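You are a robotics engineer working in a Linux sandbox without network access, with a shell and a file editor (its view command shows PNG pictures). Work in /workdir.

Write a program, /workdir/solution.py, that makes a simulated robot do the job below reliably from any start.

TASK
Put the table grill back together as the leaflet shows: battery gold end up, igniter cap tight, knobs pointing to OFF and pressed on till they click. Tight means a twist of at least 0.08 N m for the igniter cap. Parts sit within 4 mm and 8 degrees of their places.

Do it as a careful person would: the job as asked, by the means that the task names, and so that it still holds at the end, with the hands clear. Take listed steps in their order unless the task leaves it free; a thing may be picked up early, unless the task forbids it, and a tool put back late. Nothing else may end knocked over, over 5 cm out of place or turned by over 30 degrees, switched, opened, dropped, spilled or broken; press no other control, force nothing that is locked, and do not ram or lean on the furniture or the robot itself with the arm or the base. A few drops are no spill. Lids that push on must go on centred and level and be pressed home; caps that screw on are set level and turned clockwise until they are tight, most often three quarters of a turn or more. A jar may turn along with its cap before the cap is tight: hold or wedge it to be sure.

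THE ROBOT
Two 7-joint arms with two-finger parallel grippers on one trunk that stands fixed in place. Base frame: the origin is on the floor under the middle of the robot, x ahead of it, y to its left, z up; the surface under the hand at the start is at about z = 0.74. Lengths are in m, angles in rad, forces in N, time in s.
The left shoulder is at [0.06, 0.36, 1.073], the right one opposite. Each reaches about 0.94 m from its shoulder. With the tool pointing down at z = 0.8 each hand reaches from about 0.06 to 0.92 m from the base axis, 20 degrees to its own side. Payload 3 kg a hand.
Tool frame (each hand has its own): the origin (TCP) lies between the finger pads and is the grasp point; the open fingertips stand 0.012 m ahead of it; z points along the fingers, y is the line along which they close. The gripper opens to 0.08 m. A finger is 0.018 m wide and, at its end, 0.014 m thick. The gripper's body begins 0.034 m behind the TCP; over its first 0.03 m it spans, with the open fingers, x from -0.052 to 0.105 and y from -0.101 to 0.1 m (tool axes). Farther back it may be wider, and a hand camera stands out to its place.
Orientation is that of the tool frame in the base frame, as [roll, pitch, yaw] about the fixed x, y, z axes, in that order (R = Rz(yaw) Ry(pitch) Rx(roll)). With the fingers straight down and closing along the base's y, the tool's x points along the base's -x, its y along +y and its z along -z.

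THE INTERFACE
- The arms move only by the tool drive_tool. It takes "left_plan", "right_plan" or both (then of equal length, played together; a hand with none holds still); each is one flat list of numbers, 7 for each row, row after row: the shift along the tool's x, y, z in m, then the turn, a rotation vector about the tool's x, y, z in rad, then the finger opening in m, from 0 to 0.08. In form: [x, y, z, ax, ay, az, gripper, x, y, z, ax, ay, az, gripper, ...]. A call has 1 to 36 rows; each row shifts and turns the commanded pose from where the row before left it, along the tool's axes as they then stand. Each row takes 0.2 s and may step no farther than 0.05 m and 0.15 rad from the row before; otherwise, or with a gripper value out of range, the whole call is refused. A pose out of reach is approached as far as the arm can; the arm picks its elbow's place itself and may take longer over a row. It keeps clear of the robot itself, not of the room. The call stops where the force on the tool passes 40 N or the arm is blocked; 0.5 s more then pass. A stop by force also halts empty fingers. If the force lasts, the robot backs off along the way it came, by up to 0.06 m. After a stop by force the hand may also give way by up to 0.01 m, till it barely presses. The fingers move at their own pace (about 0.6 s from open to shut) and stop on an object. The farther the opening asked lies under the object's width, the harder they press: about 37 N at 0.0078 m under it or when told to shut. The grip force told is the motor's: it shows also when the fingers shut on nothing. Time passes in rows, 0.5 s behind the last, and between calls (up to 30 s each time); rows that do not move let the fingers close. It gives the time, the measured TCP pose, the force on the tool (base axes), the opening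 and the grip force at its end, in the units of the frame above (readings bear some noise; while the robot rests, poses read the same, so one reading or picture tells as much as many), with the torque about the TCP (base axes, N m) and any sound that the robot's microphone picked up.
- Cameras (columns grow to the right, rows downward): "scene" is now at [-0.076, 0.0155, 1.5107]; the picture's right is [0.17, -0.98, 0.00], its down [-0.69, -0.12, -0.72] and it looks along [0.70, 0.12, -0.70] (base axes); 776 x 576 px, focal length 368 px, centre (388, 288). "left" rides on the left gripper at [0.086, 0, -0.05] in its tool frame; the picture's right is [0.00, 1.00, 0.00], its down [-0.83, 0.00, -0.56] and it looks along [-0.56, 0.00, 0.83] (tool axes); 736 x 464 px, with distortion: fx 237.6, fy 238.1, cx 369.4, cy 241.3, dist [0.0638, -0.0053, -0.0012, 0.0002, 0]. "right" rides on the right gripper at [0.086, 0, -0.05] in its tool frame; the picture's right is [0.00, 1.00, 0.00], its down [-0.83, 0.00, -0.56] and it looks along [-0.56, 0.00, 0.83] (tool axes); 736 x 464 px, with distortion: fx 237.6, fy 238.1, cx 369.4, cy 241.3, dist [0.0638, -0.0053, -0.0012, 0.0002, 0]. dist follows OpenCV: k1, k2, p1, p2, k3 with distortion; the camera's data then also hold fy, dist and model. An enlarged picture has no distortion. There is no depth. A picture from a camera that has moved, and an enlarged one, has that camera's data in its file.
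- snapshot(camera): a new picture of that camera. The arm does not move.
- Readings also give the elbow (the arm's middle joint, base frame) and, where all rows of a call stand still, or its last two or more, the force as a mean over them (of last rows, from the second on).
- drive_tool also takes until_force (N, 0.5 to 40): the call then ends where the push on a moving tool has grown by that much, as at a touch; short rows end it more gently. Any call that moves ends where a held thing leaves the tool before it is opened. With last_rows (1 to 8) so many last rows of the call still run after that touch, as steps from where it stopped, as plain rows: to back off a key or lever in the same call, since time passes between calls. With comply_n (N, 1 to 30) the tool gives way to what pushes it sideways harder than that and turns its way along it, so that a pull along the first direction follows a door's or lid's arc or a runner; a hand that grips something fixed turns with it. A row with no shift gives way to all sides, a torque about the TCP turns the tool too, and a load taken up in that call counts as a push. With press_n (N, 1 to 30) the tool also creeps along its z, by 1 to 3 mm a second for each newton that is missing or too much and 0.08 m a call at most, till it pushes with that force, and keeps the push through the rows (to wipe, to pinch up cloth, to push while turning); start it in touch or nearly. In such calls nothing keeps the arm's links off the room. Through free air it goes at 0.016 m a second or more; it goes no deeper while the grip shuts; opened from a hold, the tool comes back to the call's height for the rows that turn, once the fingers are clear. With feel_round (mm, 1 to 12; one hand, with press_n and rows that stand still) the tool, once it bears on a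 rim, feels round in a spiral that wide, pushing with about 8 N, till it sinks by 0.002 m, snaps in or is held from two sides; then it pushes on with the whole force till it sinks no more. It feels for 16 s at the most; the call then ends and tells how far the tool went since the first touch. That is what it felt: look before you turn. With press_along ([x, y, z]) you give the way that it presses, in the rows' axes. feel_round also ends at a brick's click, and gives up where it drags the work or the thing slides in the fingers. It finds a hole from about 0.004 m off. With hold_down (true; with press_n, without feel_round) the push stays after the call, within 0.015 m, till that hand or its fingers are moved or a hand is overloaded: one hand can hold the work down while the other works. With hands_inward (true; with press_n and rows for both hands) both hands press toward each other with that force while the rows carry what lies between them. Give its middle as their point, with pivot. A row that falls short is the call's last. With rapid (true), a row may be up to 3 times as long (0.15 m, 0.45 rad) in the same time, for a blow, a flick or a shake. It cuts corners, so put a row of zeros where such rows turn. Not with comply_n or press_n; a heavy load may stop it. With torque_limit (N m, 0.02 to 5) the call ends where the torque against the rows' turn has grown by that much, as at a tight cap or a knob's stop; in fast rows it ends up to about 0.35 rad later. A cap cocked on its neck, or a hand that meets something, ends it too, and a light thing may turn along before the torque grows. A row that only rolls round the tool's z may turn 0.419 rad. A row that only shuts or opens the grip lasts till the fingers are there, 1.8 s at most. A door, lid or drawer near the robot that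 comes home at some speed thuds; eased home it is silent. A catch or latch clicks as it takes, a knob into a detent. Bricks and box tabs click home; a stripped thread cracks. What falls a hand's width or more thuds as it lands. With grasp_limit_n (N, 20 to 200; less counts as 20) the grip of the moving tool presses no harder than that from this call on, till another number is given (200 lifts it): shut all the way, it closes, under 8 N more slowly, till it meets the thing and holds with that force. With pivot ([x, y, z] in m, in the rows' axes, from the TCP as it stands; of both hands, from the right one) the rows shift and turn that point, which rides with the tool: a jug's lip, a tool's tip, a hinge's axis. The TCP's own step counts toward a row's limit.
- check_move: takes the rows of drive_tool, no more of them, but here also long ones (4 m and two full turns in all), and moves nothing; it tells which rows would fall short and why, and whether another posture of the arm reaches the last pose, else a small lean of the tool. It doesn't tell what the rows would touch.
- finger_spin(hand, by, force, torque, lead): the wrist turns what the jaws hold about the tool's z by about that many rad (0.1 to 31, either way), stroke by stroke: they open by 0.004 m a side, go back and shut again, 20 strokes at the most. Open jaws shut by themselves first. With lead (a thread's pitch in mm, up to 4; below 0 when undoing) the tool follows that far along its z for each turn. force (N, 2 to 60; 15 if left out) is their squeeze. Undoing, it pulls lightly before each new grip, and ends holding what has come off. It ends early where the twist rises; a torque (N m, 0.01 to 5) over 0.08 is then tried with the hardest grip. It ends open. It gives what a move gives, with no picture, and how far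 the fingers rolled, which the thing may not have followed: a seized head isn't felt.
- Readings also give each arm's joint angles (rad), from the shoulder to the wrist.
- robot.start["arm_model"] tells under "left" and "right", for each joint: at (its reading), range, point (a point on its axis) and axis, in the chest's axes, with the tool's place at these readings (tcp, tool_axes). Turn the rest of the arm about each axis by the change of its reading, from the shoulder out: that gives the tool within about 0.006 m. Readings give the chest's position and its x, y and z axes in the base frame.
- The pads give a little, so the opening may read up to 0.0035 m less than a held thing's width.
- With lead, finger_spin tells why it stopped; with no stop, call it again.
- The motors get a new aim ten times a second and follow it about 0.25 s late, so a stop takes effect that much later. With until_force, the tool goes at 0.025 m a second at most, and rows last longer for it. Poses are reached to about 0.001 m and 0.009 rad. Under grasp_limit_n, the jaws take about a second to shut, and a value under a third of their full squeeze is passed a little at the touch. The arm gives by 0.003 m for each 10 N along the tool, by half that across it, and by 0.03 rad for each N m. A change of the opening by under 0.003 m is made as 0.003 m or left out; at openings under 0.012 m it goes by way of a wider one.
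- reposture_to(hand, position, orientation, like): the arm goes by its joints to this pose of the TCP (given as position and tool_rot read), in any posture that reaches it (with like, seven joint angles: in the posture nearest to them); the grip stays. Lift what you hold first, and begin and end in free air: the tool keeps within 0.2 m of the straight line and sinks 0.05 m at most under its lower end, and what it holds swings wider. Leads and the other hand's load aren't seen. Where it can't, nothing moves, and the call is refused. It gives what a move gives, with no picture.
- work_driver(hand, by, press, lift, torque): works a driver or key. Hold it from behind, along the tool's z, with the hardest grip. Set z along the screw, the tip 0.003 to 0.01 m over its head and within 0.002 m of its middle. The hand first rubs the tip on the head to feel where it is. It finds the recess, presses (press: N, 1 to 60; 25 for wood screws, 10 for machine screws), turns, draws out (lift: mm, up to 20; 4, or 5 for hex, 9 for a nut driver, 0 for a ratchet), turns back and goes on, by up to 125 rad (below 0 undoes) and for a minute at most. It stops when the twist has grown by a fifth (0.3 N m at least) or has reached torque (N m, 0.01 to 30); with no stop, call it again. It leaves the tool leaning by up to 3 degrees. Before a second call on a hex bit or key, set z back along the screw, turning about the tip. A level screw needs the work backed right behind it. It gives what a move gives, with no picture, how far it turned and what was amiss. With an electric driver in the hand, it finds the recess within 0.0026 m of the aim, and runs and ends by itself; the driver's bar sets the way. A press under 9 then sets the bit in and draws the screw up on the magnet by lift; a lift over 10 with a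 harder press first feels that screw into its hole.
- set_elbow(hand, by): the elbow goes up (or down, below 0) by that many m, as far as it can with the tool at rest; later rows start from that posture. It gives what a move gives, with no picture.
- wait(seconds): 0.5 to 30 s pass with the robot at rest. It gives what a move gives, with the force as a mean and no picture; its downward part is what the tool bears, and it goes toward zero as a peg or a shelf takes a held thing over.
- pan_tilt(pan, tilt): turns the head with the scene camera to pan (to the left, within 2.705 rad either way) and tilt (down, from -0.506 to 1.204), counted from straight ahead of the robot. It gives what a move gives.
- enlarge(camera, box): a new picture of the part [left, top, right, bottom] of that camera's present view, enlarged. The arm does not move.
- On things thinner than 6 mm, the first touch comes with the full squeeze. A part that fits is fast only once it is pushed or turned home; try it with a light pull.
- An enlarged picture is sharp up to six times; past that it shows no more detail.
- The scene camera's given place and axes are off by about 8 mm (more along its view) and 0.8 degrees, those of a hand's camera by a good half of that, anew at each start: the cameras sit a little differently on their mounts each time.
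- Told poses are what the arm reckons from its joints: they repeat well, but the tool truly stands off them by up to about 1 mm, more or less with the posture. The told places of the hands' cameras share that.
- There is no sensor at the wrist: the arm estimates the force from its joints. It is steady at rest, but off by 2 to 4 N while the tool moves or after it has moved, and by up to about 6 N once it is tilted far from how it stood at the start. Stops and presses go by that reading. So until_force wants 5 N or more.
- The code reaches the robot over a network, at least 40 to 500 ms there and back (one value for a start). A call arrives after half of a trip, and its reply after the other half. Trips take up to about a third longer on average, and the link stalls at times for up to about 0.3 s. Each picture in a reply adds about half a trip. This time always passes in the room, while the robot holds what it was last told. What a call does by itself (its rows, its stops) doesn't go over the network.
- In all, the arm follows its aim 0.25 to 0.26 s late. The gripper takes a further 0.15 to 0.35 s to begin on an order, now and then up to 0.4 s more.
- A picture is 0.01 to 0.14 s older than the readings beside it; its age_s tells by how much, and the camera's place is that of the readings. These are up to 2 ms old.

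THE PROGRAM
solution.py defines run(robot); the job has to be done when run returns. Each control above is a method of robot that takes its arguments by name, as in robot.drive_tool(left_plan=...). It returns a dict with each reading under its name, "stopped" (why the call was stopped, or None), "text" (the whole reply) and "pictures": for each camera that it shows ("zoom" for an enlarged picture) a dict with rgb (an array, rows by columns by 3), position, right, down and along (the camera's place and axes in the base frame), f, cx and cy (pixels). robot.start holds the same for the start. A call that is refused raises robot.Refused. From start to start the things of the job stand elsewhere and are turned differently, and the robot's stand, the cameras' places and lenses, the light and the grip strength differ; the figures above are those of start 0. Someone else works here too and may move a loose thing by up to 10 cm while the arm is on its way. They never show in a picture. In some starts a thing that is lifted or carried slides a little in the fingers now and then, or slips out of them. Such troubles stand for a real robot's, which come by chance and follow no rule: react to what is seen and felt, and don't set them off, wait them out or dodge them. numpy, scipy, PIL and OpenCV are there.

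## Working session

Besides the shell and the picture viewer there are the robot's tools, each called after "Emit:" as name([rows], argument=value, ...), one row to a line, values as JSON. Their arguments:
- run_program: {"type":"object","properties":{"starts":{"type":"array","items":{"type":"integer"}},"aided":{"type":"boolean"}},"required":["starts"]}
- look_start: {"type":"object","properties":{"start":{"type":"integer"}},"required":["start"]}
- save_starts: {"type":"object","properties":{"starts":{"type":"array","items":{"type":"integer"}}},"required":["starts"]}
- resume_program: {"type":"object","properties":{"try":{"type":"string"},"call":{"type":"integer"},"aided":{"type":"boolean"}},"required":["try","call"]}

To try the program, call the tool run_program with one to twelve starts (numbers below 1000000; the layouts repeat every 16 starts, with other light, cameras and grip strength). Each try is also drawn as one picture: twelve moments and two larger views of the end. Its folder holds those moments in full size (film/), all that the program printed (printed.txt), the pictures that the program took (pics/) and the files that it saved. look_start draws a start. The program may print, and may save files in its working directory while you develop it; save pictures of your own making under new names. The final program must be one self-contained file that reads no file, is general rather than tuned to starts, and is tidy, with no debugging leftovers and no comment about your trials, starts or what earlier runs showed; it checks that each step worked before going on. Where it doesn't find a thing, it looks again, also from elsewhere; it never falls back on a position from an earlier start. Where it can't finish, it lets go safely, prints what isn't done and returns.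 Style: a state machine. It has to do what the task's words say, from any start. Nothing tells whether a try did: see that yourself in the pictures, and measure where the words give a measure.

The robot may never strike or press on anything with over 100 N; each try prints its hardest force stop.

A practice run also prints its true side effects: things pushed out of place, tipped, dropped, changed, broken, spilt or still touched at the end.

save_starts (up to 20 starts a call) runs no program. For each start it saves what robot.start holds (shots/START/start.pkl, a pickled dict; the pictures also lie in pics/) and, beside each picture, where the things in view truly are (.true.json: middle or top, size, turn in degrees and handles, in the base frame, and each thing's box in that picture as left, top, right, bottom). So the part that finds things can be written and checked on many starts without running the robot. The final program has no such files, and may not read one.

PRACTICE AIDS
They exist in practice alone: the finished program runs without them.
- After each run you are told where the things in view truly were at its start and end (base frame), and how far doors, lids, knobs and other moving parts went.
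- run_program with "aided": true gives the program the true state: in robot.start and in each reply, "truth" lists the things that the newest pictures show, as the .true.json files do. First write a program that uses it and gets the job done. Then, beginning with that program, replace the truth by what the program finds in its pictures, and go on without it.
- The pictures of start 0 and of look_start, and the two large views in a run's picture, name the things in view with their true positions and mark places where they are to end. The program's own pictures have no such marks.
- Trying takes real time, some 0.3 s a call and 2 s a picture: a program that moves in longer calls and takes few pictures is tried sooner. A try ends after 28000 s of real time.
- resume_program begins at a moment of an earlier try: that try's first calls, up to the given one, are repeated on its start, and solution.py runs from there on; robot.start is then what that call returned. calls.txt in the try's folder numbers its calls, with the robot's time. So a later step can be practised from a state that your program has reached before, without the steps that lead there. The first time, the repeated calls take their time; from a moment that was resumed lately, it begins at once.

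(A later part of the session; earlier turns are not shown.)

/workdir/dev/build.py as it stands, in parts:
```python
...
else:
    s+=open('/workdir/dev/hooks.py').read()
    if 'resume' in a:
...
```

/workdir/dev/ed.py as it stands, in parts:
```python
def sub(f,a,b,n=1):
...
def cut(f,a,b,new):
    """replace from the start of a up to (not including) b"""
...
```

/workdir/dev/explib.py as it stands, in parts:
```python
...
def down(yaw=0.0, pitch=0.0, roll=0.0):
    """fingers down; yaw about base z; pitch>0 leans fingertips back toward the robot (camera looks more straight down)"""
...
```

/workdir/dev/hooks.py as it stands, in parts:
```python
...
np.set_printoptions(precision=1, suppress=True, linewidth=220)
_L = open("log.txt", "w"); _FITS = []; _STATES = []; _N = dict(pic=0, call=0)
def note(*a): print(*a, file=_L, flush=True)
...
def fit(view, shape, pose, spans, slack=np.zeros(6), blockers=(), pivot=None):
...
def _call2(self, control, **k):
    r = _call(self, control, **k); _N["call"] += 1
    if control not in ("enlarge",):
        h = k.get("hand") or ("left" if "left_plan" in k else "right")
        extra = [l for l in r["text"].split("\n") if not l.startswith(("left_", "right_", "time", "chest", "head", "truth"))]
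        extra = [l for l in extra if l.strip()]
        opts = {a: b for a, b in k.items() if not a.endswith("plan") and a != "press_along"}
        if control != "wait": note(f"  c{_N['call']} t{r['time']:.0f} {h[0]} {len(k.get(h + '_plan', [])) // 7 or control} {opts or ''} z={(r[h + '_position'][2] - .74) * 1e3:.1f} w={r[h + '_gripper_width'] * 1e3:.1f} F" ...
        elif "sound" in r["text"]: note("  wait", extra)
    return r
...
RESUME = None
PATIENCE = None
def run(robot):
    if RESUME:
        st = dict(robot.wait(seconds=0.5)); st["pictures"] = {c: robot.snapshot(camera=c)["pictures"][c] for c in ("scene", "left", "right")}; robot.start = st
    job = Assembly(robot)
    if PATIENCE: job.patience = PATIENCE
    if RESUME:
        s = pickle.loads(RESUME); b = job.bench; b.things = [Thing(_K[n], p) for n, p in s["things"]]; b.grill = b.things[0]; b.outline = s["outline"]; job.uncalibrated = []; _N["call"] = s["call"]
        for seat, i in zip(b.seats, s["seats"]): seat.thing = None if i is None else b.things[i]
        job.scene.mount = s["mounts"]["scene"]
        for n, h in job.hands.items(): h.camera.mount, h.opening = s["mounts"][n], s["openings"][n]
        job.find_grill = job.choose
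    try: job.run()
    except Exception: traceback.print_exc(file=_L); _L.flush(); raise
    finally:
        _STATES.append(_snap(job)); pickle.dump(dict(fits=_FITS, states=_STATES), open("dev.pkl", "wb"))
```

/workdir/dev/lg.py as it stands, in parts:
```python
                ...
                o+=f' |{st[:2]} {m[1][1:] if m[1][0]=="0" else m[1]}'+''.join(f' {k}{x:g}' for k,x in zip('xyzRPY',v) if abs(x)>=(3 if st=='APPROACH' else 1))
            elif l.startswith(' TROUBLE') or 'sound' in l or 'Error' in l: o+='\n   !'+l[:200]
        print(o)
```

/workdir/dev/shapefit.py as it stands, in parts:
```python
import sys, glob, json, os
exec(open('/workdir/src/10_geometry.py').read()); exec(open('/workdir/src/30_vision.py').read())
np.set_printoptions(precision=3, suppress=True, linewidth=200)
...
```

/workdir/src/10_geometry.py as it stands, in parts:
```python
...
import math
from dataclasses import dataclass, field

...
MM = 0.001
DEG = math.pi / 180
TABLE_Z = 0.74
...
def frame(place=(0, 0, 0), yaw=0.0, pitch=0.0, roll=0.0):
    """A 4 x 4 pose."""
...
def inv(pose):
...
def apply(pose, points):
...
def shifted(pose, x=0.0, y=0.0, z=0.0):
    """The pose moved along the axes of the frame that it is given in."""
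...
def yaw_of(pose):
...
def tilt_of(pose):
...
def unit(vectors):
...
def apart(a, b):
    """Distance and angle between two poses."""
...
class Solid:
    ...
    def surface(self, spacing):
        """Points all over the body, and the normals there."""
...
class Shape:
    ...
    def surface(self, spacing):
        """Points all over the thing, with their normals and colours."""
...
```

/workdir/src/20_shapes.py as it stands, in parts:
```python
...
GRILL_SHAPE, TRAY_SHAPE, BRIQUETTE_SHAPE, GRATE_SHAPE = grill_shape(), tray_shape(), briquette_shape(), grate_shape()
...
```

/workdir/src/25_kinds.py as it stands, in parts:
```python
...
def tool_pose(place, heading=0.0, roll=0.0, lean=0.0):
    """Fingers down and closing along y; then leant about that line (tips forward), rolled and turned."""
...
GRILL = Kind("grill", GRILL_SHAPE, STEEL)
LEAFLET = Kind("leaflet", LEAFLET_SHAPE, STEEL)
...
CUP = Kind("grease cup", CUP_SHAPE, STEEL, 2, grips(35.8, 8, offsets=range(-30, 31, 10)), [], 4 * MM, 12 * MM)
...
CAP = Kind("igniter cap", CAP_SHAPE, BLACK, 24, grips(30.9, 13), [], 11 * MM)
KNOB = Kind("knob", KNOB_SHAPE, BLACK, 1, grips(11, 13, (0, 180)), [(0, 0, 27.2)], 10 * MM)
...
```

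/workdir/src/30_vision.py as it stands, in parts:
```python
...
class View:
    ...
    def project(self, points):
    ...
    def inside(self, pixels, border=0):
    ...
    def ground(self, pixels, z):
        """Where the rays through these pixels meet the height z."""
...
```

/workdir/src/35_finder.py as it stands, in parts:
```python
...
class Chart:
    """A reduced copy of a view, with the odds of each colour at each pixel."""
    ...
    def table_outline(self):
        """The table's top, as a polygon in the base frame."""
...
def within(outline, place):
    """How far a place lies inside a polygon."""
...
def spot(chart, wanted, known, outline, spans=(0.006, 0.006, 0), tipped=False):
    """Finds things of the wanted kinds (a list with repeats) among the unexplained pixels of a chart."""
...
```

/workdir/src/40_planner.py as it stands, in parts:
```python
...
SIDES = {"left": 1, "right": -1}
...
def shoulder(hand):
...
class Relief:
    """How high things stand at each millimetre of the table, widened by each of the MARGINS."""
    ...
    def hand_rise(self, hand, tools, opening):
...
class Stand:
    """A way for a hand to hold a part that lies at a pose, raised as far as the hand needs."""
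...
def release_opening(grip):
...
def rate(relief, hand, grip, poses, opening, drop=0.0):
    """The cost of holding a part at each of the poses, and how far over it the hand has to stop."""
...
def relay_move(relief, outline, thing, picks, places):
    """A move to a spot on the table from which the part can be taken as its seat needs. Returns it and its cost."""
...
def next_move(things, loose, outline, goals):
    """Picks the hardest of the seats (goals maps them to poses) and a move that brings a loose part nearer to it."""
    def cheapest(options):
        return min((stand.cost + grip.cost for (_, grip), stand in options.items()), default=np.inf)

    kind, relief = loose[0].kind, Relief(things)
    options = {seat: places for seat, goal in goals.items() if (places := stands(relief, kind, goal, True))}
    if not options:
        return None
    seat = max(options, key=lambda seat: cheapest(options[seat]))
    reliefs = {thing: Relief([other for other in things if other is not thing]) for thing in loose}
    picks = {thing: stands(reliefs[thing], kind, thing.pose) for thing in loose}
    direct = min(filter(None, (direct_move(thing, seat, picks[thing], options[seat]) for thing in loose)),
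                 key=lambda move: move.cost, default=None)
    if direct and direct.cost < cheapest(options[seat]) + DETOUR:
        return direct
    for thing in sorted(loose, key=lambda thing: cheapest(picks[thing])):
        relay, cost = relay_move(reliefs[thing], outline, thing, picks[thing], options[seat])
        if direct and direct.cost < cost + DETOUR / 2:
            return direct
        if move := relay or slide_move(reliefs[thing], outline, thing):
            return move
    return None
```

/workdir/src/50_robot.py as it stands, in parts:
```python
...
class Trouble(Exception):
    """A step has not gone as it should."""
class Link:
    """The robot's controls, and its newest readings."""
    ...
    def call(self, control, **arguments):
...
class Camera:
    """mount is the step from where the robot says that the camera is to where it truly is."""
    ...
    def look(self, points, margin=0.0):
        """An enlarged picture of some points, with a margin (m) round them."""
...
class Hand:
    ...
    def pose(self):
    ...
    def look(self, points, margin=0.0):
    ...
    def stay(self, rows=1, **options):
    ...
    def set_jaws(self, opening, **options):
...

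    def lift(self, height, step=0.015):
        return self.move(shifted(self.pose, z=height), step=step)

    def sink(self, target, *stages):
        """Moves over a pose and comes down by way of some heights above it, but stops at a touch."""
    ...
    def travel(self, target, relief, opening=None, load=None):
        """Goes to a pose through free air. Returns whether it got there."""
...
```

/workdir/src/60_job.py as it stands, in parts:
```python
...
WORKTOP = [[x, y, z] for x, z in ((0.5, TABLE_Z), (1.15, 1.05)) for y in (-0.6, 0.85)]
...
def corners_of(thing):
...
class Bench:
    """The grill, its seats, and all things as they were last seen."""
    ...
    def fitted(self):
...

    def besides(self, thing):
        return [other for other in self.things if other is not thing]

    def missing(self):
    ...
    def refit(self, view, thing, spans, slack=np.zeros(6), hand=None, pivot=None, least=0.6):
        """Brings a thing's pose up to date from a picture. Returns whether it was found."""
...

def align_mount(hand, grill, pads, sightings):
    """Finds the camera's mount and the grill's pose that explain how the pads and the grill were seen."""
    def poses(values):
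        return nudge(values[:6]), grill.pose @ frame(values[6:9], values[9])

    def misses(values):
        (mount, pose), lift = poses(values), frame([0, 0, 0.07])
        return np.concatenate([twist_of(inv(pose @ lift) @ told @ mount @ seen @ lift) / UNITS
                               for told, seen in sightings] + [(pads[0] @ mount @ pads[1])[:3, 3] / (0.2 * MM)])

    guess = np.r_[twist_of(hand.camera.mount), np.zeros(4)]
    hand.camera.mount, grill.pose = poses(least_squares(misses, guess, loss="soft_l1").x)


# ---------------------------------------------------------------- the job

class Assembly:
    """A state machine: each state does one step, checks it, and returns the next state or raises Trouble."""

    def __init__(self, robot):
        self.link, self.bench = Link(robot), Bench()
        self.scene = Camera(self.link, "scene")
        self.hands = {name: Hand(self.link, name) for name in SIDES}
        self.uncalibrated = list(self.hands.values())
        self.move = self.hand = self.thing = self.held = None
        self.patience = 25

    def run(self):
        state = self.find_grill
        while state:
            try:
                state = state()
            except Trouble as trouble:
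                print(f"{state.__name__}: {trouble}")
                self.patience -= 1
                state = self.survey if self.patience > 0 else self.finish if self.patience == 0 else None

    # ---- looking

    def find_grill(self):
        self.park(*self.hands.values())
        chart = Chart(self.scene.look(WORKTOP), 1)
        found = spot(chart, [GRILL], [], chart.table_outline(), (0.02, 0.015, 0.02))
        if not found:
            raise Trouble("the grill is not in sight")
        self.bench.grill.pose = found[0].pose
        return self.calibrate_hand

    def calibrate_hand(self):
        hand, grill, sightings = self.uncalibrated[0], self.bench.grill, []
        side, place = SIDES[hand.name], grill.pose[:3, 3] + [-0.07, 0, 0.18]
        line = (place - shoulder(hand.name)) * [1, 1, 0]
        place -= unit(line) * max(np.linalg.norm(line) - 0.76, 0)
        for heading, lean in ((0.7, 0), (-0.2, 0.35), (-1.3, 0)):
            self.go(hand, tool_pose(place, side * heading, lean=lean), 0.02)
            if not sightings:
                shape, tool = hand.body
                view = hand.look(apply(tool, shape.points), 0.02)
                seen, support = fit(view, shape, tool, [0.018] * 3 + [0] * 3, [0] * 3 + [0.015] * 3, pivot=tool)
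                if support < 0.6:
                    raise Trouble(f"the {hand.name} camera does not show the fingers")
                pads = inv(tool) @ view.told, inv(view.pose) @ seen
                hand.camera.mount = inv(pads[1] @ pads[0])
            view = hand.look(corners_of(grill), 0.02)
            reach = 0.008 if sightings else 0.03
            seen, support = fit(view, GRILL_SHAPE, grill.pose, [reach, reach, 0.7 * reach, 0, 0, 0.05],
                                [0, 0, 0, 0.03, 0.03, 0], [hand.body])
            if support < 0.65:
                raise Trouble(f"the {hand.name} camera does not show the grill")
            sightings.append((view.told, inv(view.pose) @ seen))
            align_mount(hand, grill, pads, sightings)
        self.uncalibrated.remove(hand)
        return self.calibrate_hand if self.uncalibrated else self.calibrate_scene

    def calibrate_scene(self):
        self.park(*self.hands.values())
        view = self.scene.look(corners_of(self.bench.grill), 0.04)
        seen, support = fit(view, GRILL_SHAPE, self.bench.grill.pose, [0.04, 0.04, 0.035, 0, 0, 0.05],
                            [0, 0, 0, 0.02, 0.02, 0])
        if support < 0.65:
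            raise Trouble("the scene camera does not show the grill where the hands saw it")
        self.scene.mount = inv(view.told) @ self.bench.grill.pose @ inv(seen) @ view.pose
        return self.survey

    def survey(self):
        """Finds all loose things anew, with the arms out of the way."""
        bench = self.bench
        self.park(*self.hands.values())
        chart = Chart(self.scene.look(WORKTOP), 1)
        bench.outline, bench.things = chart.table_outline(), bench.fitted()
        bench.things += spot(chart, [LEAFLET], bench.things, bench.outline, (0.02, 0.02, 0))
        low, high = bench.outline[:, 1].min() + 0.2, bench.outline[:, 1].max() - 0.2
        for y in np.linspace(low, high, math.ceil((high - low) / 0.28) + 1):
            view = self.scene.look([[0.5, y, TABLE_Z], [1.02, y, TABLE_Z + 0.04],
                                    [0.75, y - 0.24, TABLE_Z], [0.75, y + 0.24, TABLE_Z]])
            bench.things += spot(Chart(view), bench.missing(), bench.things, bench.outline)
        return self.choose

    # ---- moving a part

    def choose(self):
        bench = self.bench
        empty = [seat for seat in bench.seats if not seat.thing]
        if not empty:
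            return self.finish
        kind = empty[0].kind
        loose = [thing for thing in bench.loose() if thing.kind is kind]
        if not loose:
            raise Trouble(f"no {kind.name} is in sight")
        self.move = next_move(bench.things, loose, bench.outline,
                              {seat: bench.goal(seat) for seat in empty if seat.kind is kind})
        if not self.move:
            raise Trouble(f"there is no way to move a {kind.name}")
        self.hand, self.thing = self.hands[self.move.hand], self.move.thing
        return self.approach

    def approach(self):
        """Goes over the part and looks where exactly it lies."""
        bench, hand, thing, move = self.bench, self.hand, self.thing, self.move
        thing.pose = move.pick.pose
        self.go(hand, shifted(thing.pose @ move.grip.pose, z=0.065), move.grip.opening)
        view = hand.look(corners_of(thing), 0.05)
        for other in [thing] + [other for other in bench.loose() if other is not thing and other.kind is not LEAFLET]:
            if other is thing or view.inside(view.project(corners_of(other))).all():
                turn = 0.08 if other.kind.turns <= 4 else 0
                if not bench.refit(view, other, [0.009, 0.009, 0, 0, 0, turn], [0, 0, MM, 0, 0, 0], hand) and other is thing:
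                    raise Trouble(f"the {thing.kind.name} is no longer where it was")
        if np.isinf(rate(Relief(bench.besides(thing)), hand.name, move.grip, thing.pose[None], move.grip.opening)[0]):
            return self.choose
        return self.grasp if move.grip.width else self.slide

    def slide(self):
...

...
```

```bash
cd /workdir && python3 - <<'E'
exec(open('dev/ed.py').read())
f='src/50_robot.py'
sub(f,'''    def lift(self''','''    def press(self, force, **options):
        """Pushes straight down. Returns whether that made something click."""
        self.stay(10, press_n=force, press_along=[float(v) for v in -self.pose[2, :3]], **options)
        return any(sound in self.link.readings["text"].partition("heard:")[2] for sound in ("snap", "click"))

    def lift(self''')
f='src/60_job.py'
cut(f,'class Assembly',None,'''class Assembly:
    """A state machine: each state does one step, checks it, and returns the next state or raises Trouble."""

    def __init__(self, robot):
        self.link, self.bench = Link(robot), Bench()
        self.scene = Camera(self.link, "scene")
        self.hands = {name: Hand(self.link, name) for name in SIDES}
        self.uncalibrated = [*self.hands.values(), self.scene]
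        self.move = self.hand = self.thing = None
        self.held = None  # the pose of the part in the tool's axes
        self.patience, self.moves_left, self.bumps = 25, 90, 0

    def run(self):
        state = self.find_grill
        while state and self.patience > -4:
            try:
                state = state()
            except Trouble as trouble:
                print(f"{state.__name__}: {trouble}")
                state, self.patience = self.recover, self.patience - 1
        undone = [seat.kind.name for seat in self.bench.seats if not seat.thing]
        print(f"Not fitted: {', '.join(undone)}." if undone else "The grill is put together.")

    # ---- states that look

    def find_grill(self):
        self.park(*self.hands.values())
        chart = Chart(self.scene.look(WORKTOP), 1)
        found = spot(chart, [GRILL], [], chart.table_outline(), (0.02, 0.015, 0.02))
        if not found:
            raise Trouble("the grill is not in sight")
        foot = chart.ground(chart.project(found[0].pose[:3, 3]), TABLE_Z)[0]
        self.bench.grill.pose = frame(foot, yaw_of(found[0].pose))
        return self.calibrate_hand

    def calibrate_hand(self):
        """Finds how a hand's camera is mounted, from its pads and from three views of the grill."""
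        hand, grill, sightings = self.uncalibrated[0], self.bench.grill, []
        if hand is self.scene:
            return self.calibrate_scene
        side, place = SIDES[hand.name], grill.pose[:3, 3] + [-0.07, 0, 0.18]
        line = (place - shoulder(hand.name)) * [1, 1, 0]
        place -= unit(line) * max(np.linalg.norm(line) - 0.76, 0)
        for heading, lean in ((0.7, 0), (-0.2, 0.35), (-1.3, 0)):
            self.go(hand, tool_pose(place, side * heading, lean=lean), 0.02)
            if not sightings:
                shape, tool = hand.body
                view = hand.look(apply(tool, shape.points), 0.02)
                seen, support = fit(view, shape, tool, [0.018] * 3 + [0] * 3, [0] * 3 + [0.015] * 3, pivot=tool)
                if support < 0.6:
                    raise Trouble(f"the {hand.name} camera does not show the fingers")
                pads = inv(tool) @ view.told, inv(view.pose) @ seen
                hand.camera.mount = inv(pads[1] @ pads[0])
            view = hand.look(corners_of(grill), 0.02)
            reach = 0.008 if sightings else 0.05
            seen, support = fit(view, GRILL_SHAPE, grill.pose, [reach, reach, 0.008, 0, 0, 0.06],
                                [0, 0, 0, 0.03, 0.03, 0], [hand.body])
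            if support < 0.65:
                raise Trouble(f"the {hand.name} camera does not show the grill")
            sightings.append((view.told, inv(view.pose) @ seen))
            align_mount(hand, grill, pads, sightings)
        self.uncalibrated.remove(hand)
        return self.calibrate_hand

    def calibrate_scene(self):
        self.park(*self.hands.values())
        view = self.scene.look(corners_of(self.bench.grill), 0.04)
        seen, support = fit(view, GRILL_SHAPE, self.bench.grill.pose, [0.045, 0.045, 0.04, 0, 0, 0.05],
                            [0, 0, 0, 0.02, 0.02, 0])
        if support < 0.65:
            raise Trouble("the scene camera does not show the grill where the hands saw it")
        self.scene.mount = inv(view.told) @ self.bench.grill.pose @ inv(seen) @ view.pose
        self.uncalibrated.remove(self.scene)
        return self.survey

    def survey(self):
        """Finds all things on the table anew, with the arms out of the way."""
        bench = self.bench
        self.park(*self.hands.values())
        if not bench.refit(self.scene.look(corners_of(bench.grill), 0.1), bench.grill, [0.11, 0.11, 0, 0, 0, 0.3]):
            raise Trouble("the grill is not in sight")
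        chart = Chart(self.scene.look(WORKTOP), 1)
        bench.outline, bench.things = chart.table_outline(), bench.fitted() + bench.strays()
        bench.things += spot(chart, [LEAFLET], bench.things, bench.outline, (0.02, 0.02, 0))
        low, high = bench.outline[:, 1].min() + 0.2, bench.outline[:, 1].max() - 0.2
        for y in np.linspace(low, high, math.ceil((high - low) / 0.28) + 1):
            view = self.scene.look([[0.5, y, TABLE_Z], [1.02, y, TABLE_Z + 0.04],
                                    [0.75, y - 0.24, TABLE_Z], [0.75, y + 0.24, TABLE_Z]])
            bench.things += spot(Chart(view), bench.missing(), bench.things, bench.outline)
        return self.choose

    # ---- states that move a part

    def choose(self):
        bench = self.bench
        empty = [seat for seat in bench.seats if not seat.thing]
        self.moves_left, self.bumps = self.moves_left - 1, 0
        if not empty or self.moves_left < 0 or self.patience <= 0:
            return self.finish
        kind = empty[0].kind
        loose = bench.strays()[:1] or [thing for thing in bench.loose() if thing.kind is kind]
        if not loose:
            raise Trouble(f"no {kind.name} is in sight")
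        self.move = next_move(bench.things, loose, bench.outline,
                              {seat: bench.goal(seat) for seat in empty if seat.kind is loose[0].kind})
        if not self.move:
            raise Trouble(f"there is no way to move a {kind.name}")
        self.hand, self.thing = self.hands[self.move.hand], self.move.thing
        self.thing.pose = self.move.pick.pose
        return self.approach

    def approach(self):
        """Goes over the part and looks where exactly it and its neighbours lie."""
        bench, hand, thing, grip = self.bench, self.hand, self.thing, self.move.grip
        self.go(hand, shifted(thing.pose @ grip.pose, z=0.065), grip.opening)
        view = hand.look(corners_of(thing), 0.05)
        if not bench.follow(view, thing, hand, 0.009, 0.08):
            bench.things.remove(thing)
            raise Trouble(f"the {thing.kind.name} is no longer where it was")
        for other in bench.loose():
            if other is not thing and other.kind is not LEAFLET and view.inside(view.project(corners_of(other))).all():
                bench.follow(view, other, hand, 0.009, 0.08)
        if np.isinf(rate(Relief(bench.besides(thing)), hand.name, grip, thing.pose[None], grip.opening)[0]):
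            return self.choose
        return self.grasp if grip.width else self.slide

    def slide(self):
        """Draws the part along the table under the shut fingertips."""
        hand, thing, move = self.hand, self.thing, self.move
        if not hand.sink(thing.pose @ move.grip.pose, 3 * MM):
            raise Trouble(f"something is in the way over the {thing.kind.name}")
        hand.press(8)
        start = hand.pose
        hand.move(shifted(start, *(move.place.pose - thing.pose)[:2, 3]), step=0.008, press_n=8,
                  press_along=[float(v) for v in -start[2, :3]])
        thing.pose = shifted(thing.pose, *(hand.pose - start)[:2, 3])
        hand.lift(0.065)
        if not self.bench.follow(hand.look(corners_of(thing), 0.04), thing, hand, 0.025, 0.5):
            raise Trouble(f"the {thing.kind.name} has not followed the fingertips")
        return self.choose

    def grasp(self):
        hand, thing, grip = self.hand, self.thing, self.move.grip
        if not hand.sink(thing.pose @ grip.pose, 0.02, 0):
            raise Trouble(f"something is in the way beside the {thing.kind.name}")
        hand.set_jaws(0, grasp_limit_n=20 if thing.kind is CUP else 200)
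        if not self.holds():
            hand.set_jaws(grip.opening)
            raise Trouble(f"the {thing.kind.name} is not between the fingers")
        self.held = inv(grip.pose)
        if not hand.lift(0.04, 0.01):
            raise Trouble(f"the {thing.kind.name} has not come along")
        return self.carry

    def carry(self):
        """Takes the part over its place and looks how it sits in the fingers."""
        bench, hand, thing, move = self.bench, self.hand, self.thing, self.move
        relief, tool = Relief(bench.besides(thing)), move.place.pose @ inv(self.held)
        rise = max(relief.hand_rise(hand.name, tool[None], hand.width)[0, 3] + 0.005, thing.kind.entry + 0.025,
                   relief.rise(thing.kind.shape.surface(6 * MM), move.place.pose[None])[0, 3] + 0.012)
        if not hand.travel(shifted(tool, z=rise), relief, load=(thing.kind.shape, self.held)) or not self.holds():
            raise Trouble(f"the {thing.kind.name} has not arrived")
        thing.pose = hand.pose @ self.held
        view = hand.look(corners_of(thing), 0.02)
        seen = any(bench.refit(view, thing, [shift, 0, shift, 0.03, turn, 0], [0, MM, 0, 0, 0, 0.02], hand, hand.pose, least)
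                   for shift, turn, least in ((0.008, 0.15, 0.72), (0.018, 0.6, 0.6)))
        self.held = inv(hand.pose) @ thing.pose
        if move.seat and not seen:
            raise Trouble(f"the {thing.kind.name} has slipped in the fingers")
        return self.aim if move.seat else self.set_down

    def aim(self):
        """Looks where exactly the seat is, and whether the hand has room there as it holds the part now."""
        bench, hand, thing, move = self.bench, self.hand, self.thing, self.move
        view = hand.look([move.place.pose[:3, 3]], 0.13)
        if not bench.follow(view, bench.grill, hand, 0.005, 0.03, 0.5):
            raise Trouble("the grill is no longer where it was")
        if move.seat.within:
            bench.follow(view, move.seat.within.thing, hand, 0.002, 0.01)
        goal, grip = bench.goal(move.seat, thing.pose), replace(move.grip, pose=inv(self.held))
        cost, rise = rate(Relief(bench.besides(thing)), hand.name, grip, goal[None], release_opening(grip), thing.kind.drop)
        distance, angle = apart(grip.pose, move.grip.pose)
        if np.isinf(cost[0]) and (distance > 3 * MM or angle > 0.04):
            raise Trouble(f"the {thing.kind.name} cannot be put in as it is held now")
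        move.place = Stand(cost[0], goal, rise[0] if np.isfinite(cost[0]) else move.place.rise)
        return {CAP: self.set_cap_on, KNOB: self.press_knob_on}.get(thing.kind, self.set_down)

    def set_down(self):
        hand, move = self.hand, self.move
        tool, rise = move.place.pose @ inv(self.held), move.place.rise + 0.5 * MM
        hand.sink(tool, max(self.thing.kind.entry, rise) + 0.008, rise)
        if move.seat and hand.pose[2, 3] > tool[2, 3] + rise + 2.5 * MM and self.holds():
            self.bumps += 1
            if self.bumps < 3:
                return self.carry
            hand.press(8, feel_round=3)
        return self.let_go

    def press_knob_on(self):
        hand, tool = self.hand, self.move.place.pose @ inv(self.held)
        hand.sink(tool, 0.02, 0.012)
        clicked = hand.press(8)
        if not clicked and hand.pose[2, 3] > tool[2, 3] + 5 * MM:
            clicked = hand.press(12, feel_round=3)
        if clicked or hand.press(18) or hand.press(30):
            return self.let_go
        self.bumps += 1
        if not hand.move(shifted(hand.pose, z=0.04), step=0.003, until_force=8):
            return self.let_go
        if self.bumps >= 3:
            raise Trouble("the knob does not click")
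        return self.carry

    def set_cap_on(self):
        hand, tool = self.hand, self.move.place.pose @ inv(self.held)
        hand.sink(tool, 0.028, 0.013)
        hand.press(6)
        if hand.pose[2, 3] > tool[2, 3] + 9 * MM:
            self.bumps += 1
            if self.bumps >= 3:
                raise Trouble("the cap does not go onto its neck")
            return self.carry
        hand.set_jaws(release_opening(self.move.grip))
        self.held, self.thing.pose = None, shifted(self.move.place.pose, z=0.003)
        return self.screw_cap_down

    def screw_cap_down(self):
        """Turns the cap in strokes that keep the fingers off the firebox, until it resists twice running."""
        hand, cap, seat = self.hand, self.thing, self.move.place.pose
        start, stalls = tool_pose(seat[:3, 3] + [0, 0, 0.028], yaw_of(self.bench.grill.pose) + 0.7), 0
        for _ in range(30):
            hand.move(start)
            reply = self.link.call("finger_spin", hand=hand.name, by=1.6, force=30, torque=CAP_TORQUE, lead=2)
            stalls = stalls + 1 if "twist" in (reply["stopped"] or "") else 0
            if stalls == 2:
                hand.move(start)
                hand.lift(0.06)
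                cap.pose = seat
                return self.check
        raise Trouble("the cap does not get tight")

    def let_go(self):
        self.hand.set_jaws(release_opening(self.move.grip))
        self.held, self.thing.pose = None, self.move.place.pose
        self.hand.lift(0.065)
        return self.check

    def check(self):
        """Looks how the part has come to lie. It counts as fitted only if it is in its seat."""
        bench, hand, thing, move = self.bench, self.hand, self.thing, self.move
        view, turns = hand.look(corners_of(thing), 0.03), thing.kind.turns <= 4
        if not any(bench.refit(view, thing, [shift, shift, 0.009, tilt, tilt, turn * turns], [0, 0, 0, 0.05, 0.05, 0], hand)
                   for shift, tilt, turn in ((0.005, 0, 0.1), (0.012, 0.3, 0.3))):
            bench.things.remove(thing)
            raise Trouble(f"the {thing.kind.name} is not where it was let go")
        distance, angle = apart(thing.pose, move.place.pose)
        if move.seat and distance < 3 * MM and angle < 4 * DEG:
            move.seat.thing = thing
        elif move.seat:
            print(f"The {thing.kind.name} lies {distance / MM:.1f} mm and {angle / DEG:.1f} degrees off its seat.")
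        return self.choose

    # ---- states that get out of trouble, and the end

    def recover(self):
        """Has a part that is still held laid down on the table; then everything is looked at again."""
        bench, hand, thing, move = self.bench, self.hand, self.thing, self.move
        self.link.call("wait", seconds=1)
        if self.held is not None and self.holds():
            hold = {(hand.name, move.grip): move.pick}
            relay = relay_move(Relief(bench.besides(thing)), bench.outline, thing, hold, hold)[0]
            self.move = relay or replace(move, place=move.pick, seat=None)
            return self.carry
        if self.held is not None:
            bench.things.remove(thing)
            self.held = None
        return self.finish if self.patience <= 0 else self.find_grill if self.uncalibrated else self.survey

    def finish(self):
        self.park(*self.hands.values())

    # ---- helpers

    def holds(self):
        return -4.5 * MM < self.hand.width - self.move.grip.width < 2.5 * MM and self.hand.width > MM

    def go(self, hand, target, opening=None):
        self.park(*(other for other in self.hands.values() if other is not hand))
        if not hand.travel(target, Relief(self.bench.things), opening):
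            raise Trouble(f"the {hand.name} hand has not got where it should")

    def park(self, *hands):
        for hand in hands:
            if apart(hand.pose, hand.home)[0] > 0.03:
                hand.travel(hand.home, Relief(self.bench.things))


def run(robot):
    Assembly(robot).run()
''')
sub(f,'''    def besides(''','''    def strays(self):
        """Loose parts that lie in or on the grill."""
        return [thing for thing in self.loose() if corners_of(thing)[:, 2].min() > TABLE_Z + 0.015]

    def besides(''')
sub(f,'''

def align_mount''','''
    def follow(self, view, thing, hand, shift, turn, least=0.6):
        """The same for a thing that can only have slid and turned on what it rests on."""
        turn *= thing.kind.turns <= 4 or tilt_of(thing.pose) > 0.5
        return self.refit(view, thing, [shift, shift, 0, 0, 0, turn], [0, 0, 0.5 * MM, 0, 0, 0], hand, least=least)


def align_mount''')
sub(f,'''# ---------------------------------------------------------------- the job
''','''# ---------------------------------------------------------------- the job

CAP_TORQUE = 0.2  # N m; tight is 0.08

''')
sub('src/10_geometry.py','import dataclass, field','import dataclass, field, replace')
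sub('src/40_planner.py','kind, relief = loose[0].kind, Relief(things)','kind, relief = loose[0].kind, Relief([thing for thing in things if thing not in loose])')
f='dev/hooks.py'
sub(f,'''    if control not in ("enlarge",):''','''    if control == "enlarge" and "truth" in r: _TRUTH[_N["pic"] + 1] = r["truth"]
    if control not in ("enlarge",):''')
sub(f,'_FITS = [];','_FITS = []; _TRUTH = {};')
sub(f,'dict(fits=_FITS,','dict(truth=_TRUTH, fits=_FITS,')
sub(f,'elif "sound" in r["text"]','elif "heard" in r["text"]')
sub(f,'''    try: job.run()
''','''    try:
        job.run()
        g = job.bench.grill.pose
        job.scene.look(corners_of(job.bench.grill), 0.02); job.scene.look(apply(g, [[-0.086, 0.09, 0.07], [-0.086, -0.09, 0.07], [-0.2, 0, 0]]), 0.01)
        if AFTER: AFTER(job)
''')
sub(f,'PATIENCE = None','PATIENCE = AFTER = None')
sub('dev/lg.py',"'sound' in l","('heard' in l and 'snap' not in l) or ('stopped' in l and 'twist' not in l)")
E
cat > /tmp/x.py <<'E'

def AFTER(job):
    pass
E
python3 dev/build.py -p 5
```

```text
1620 lines
```

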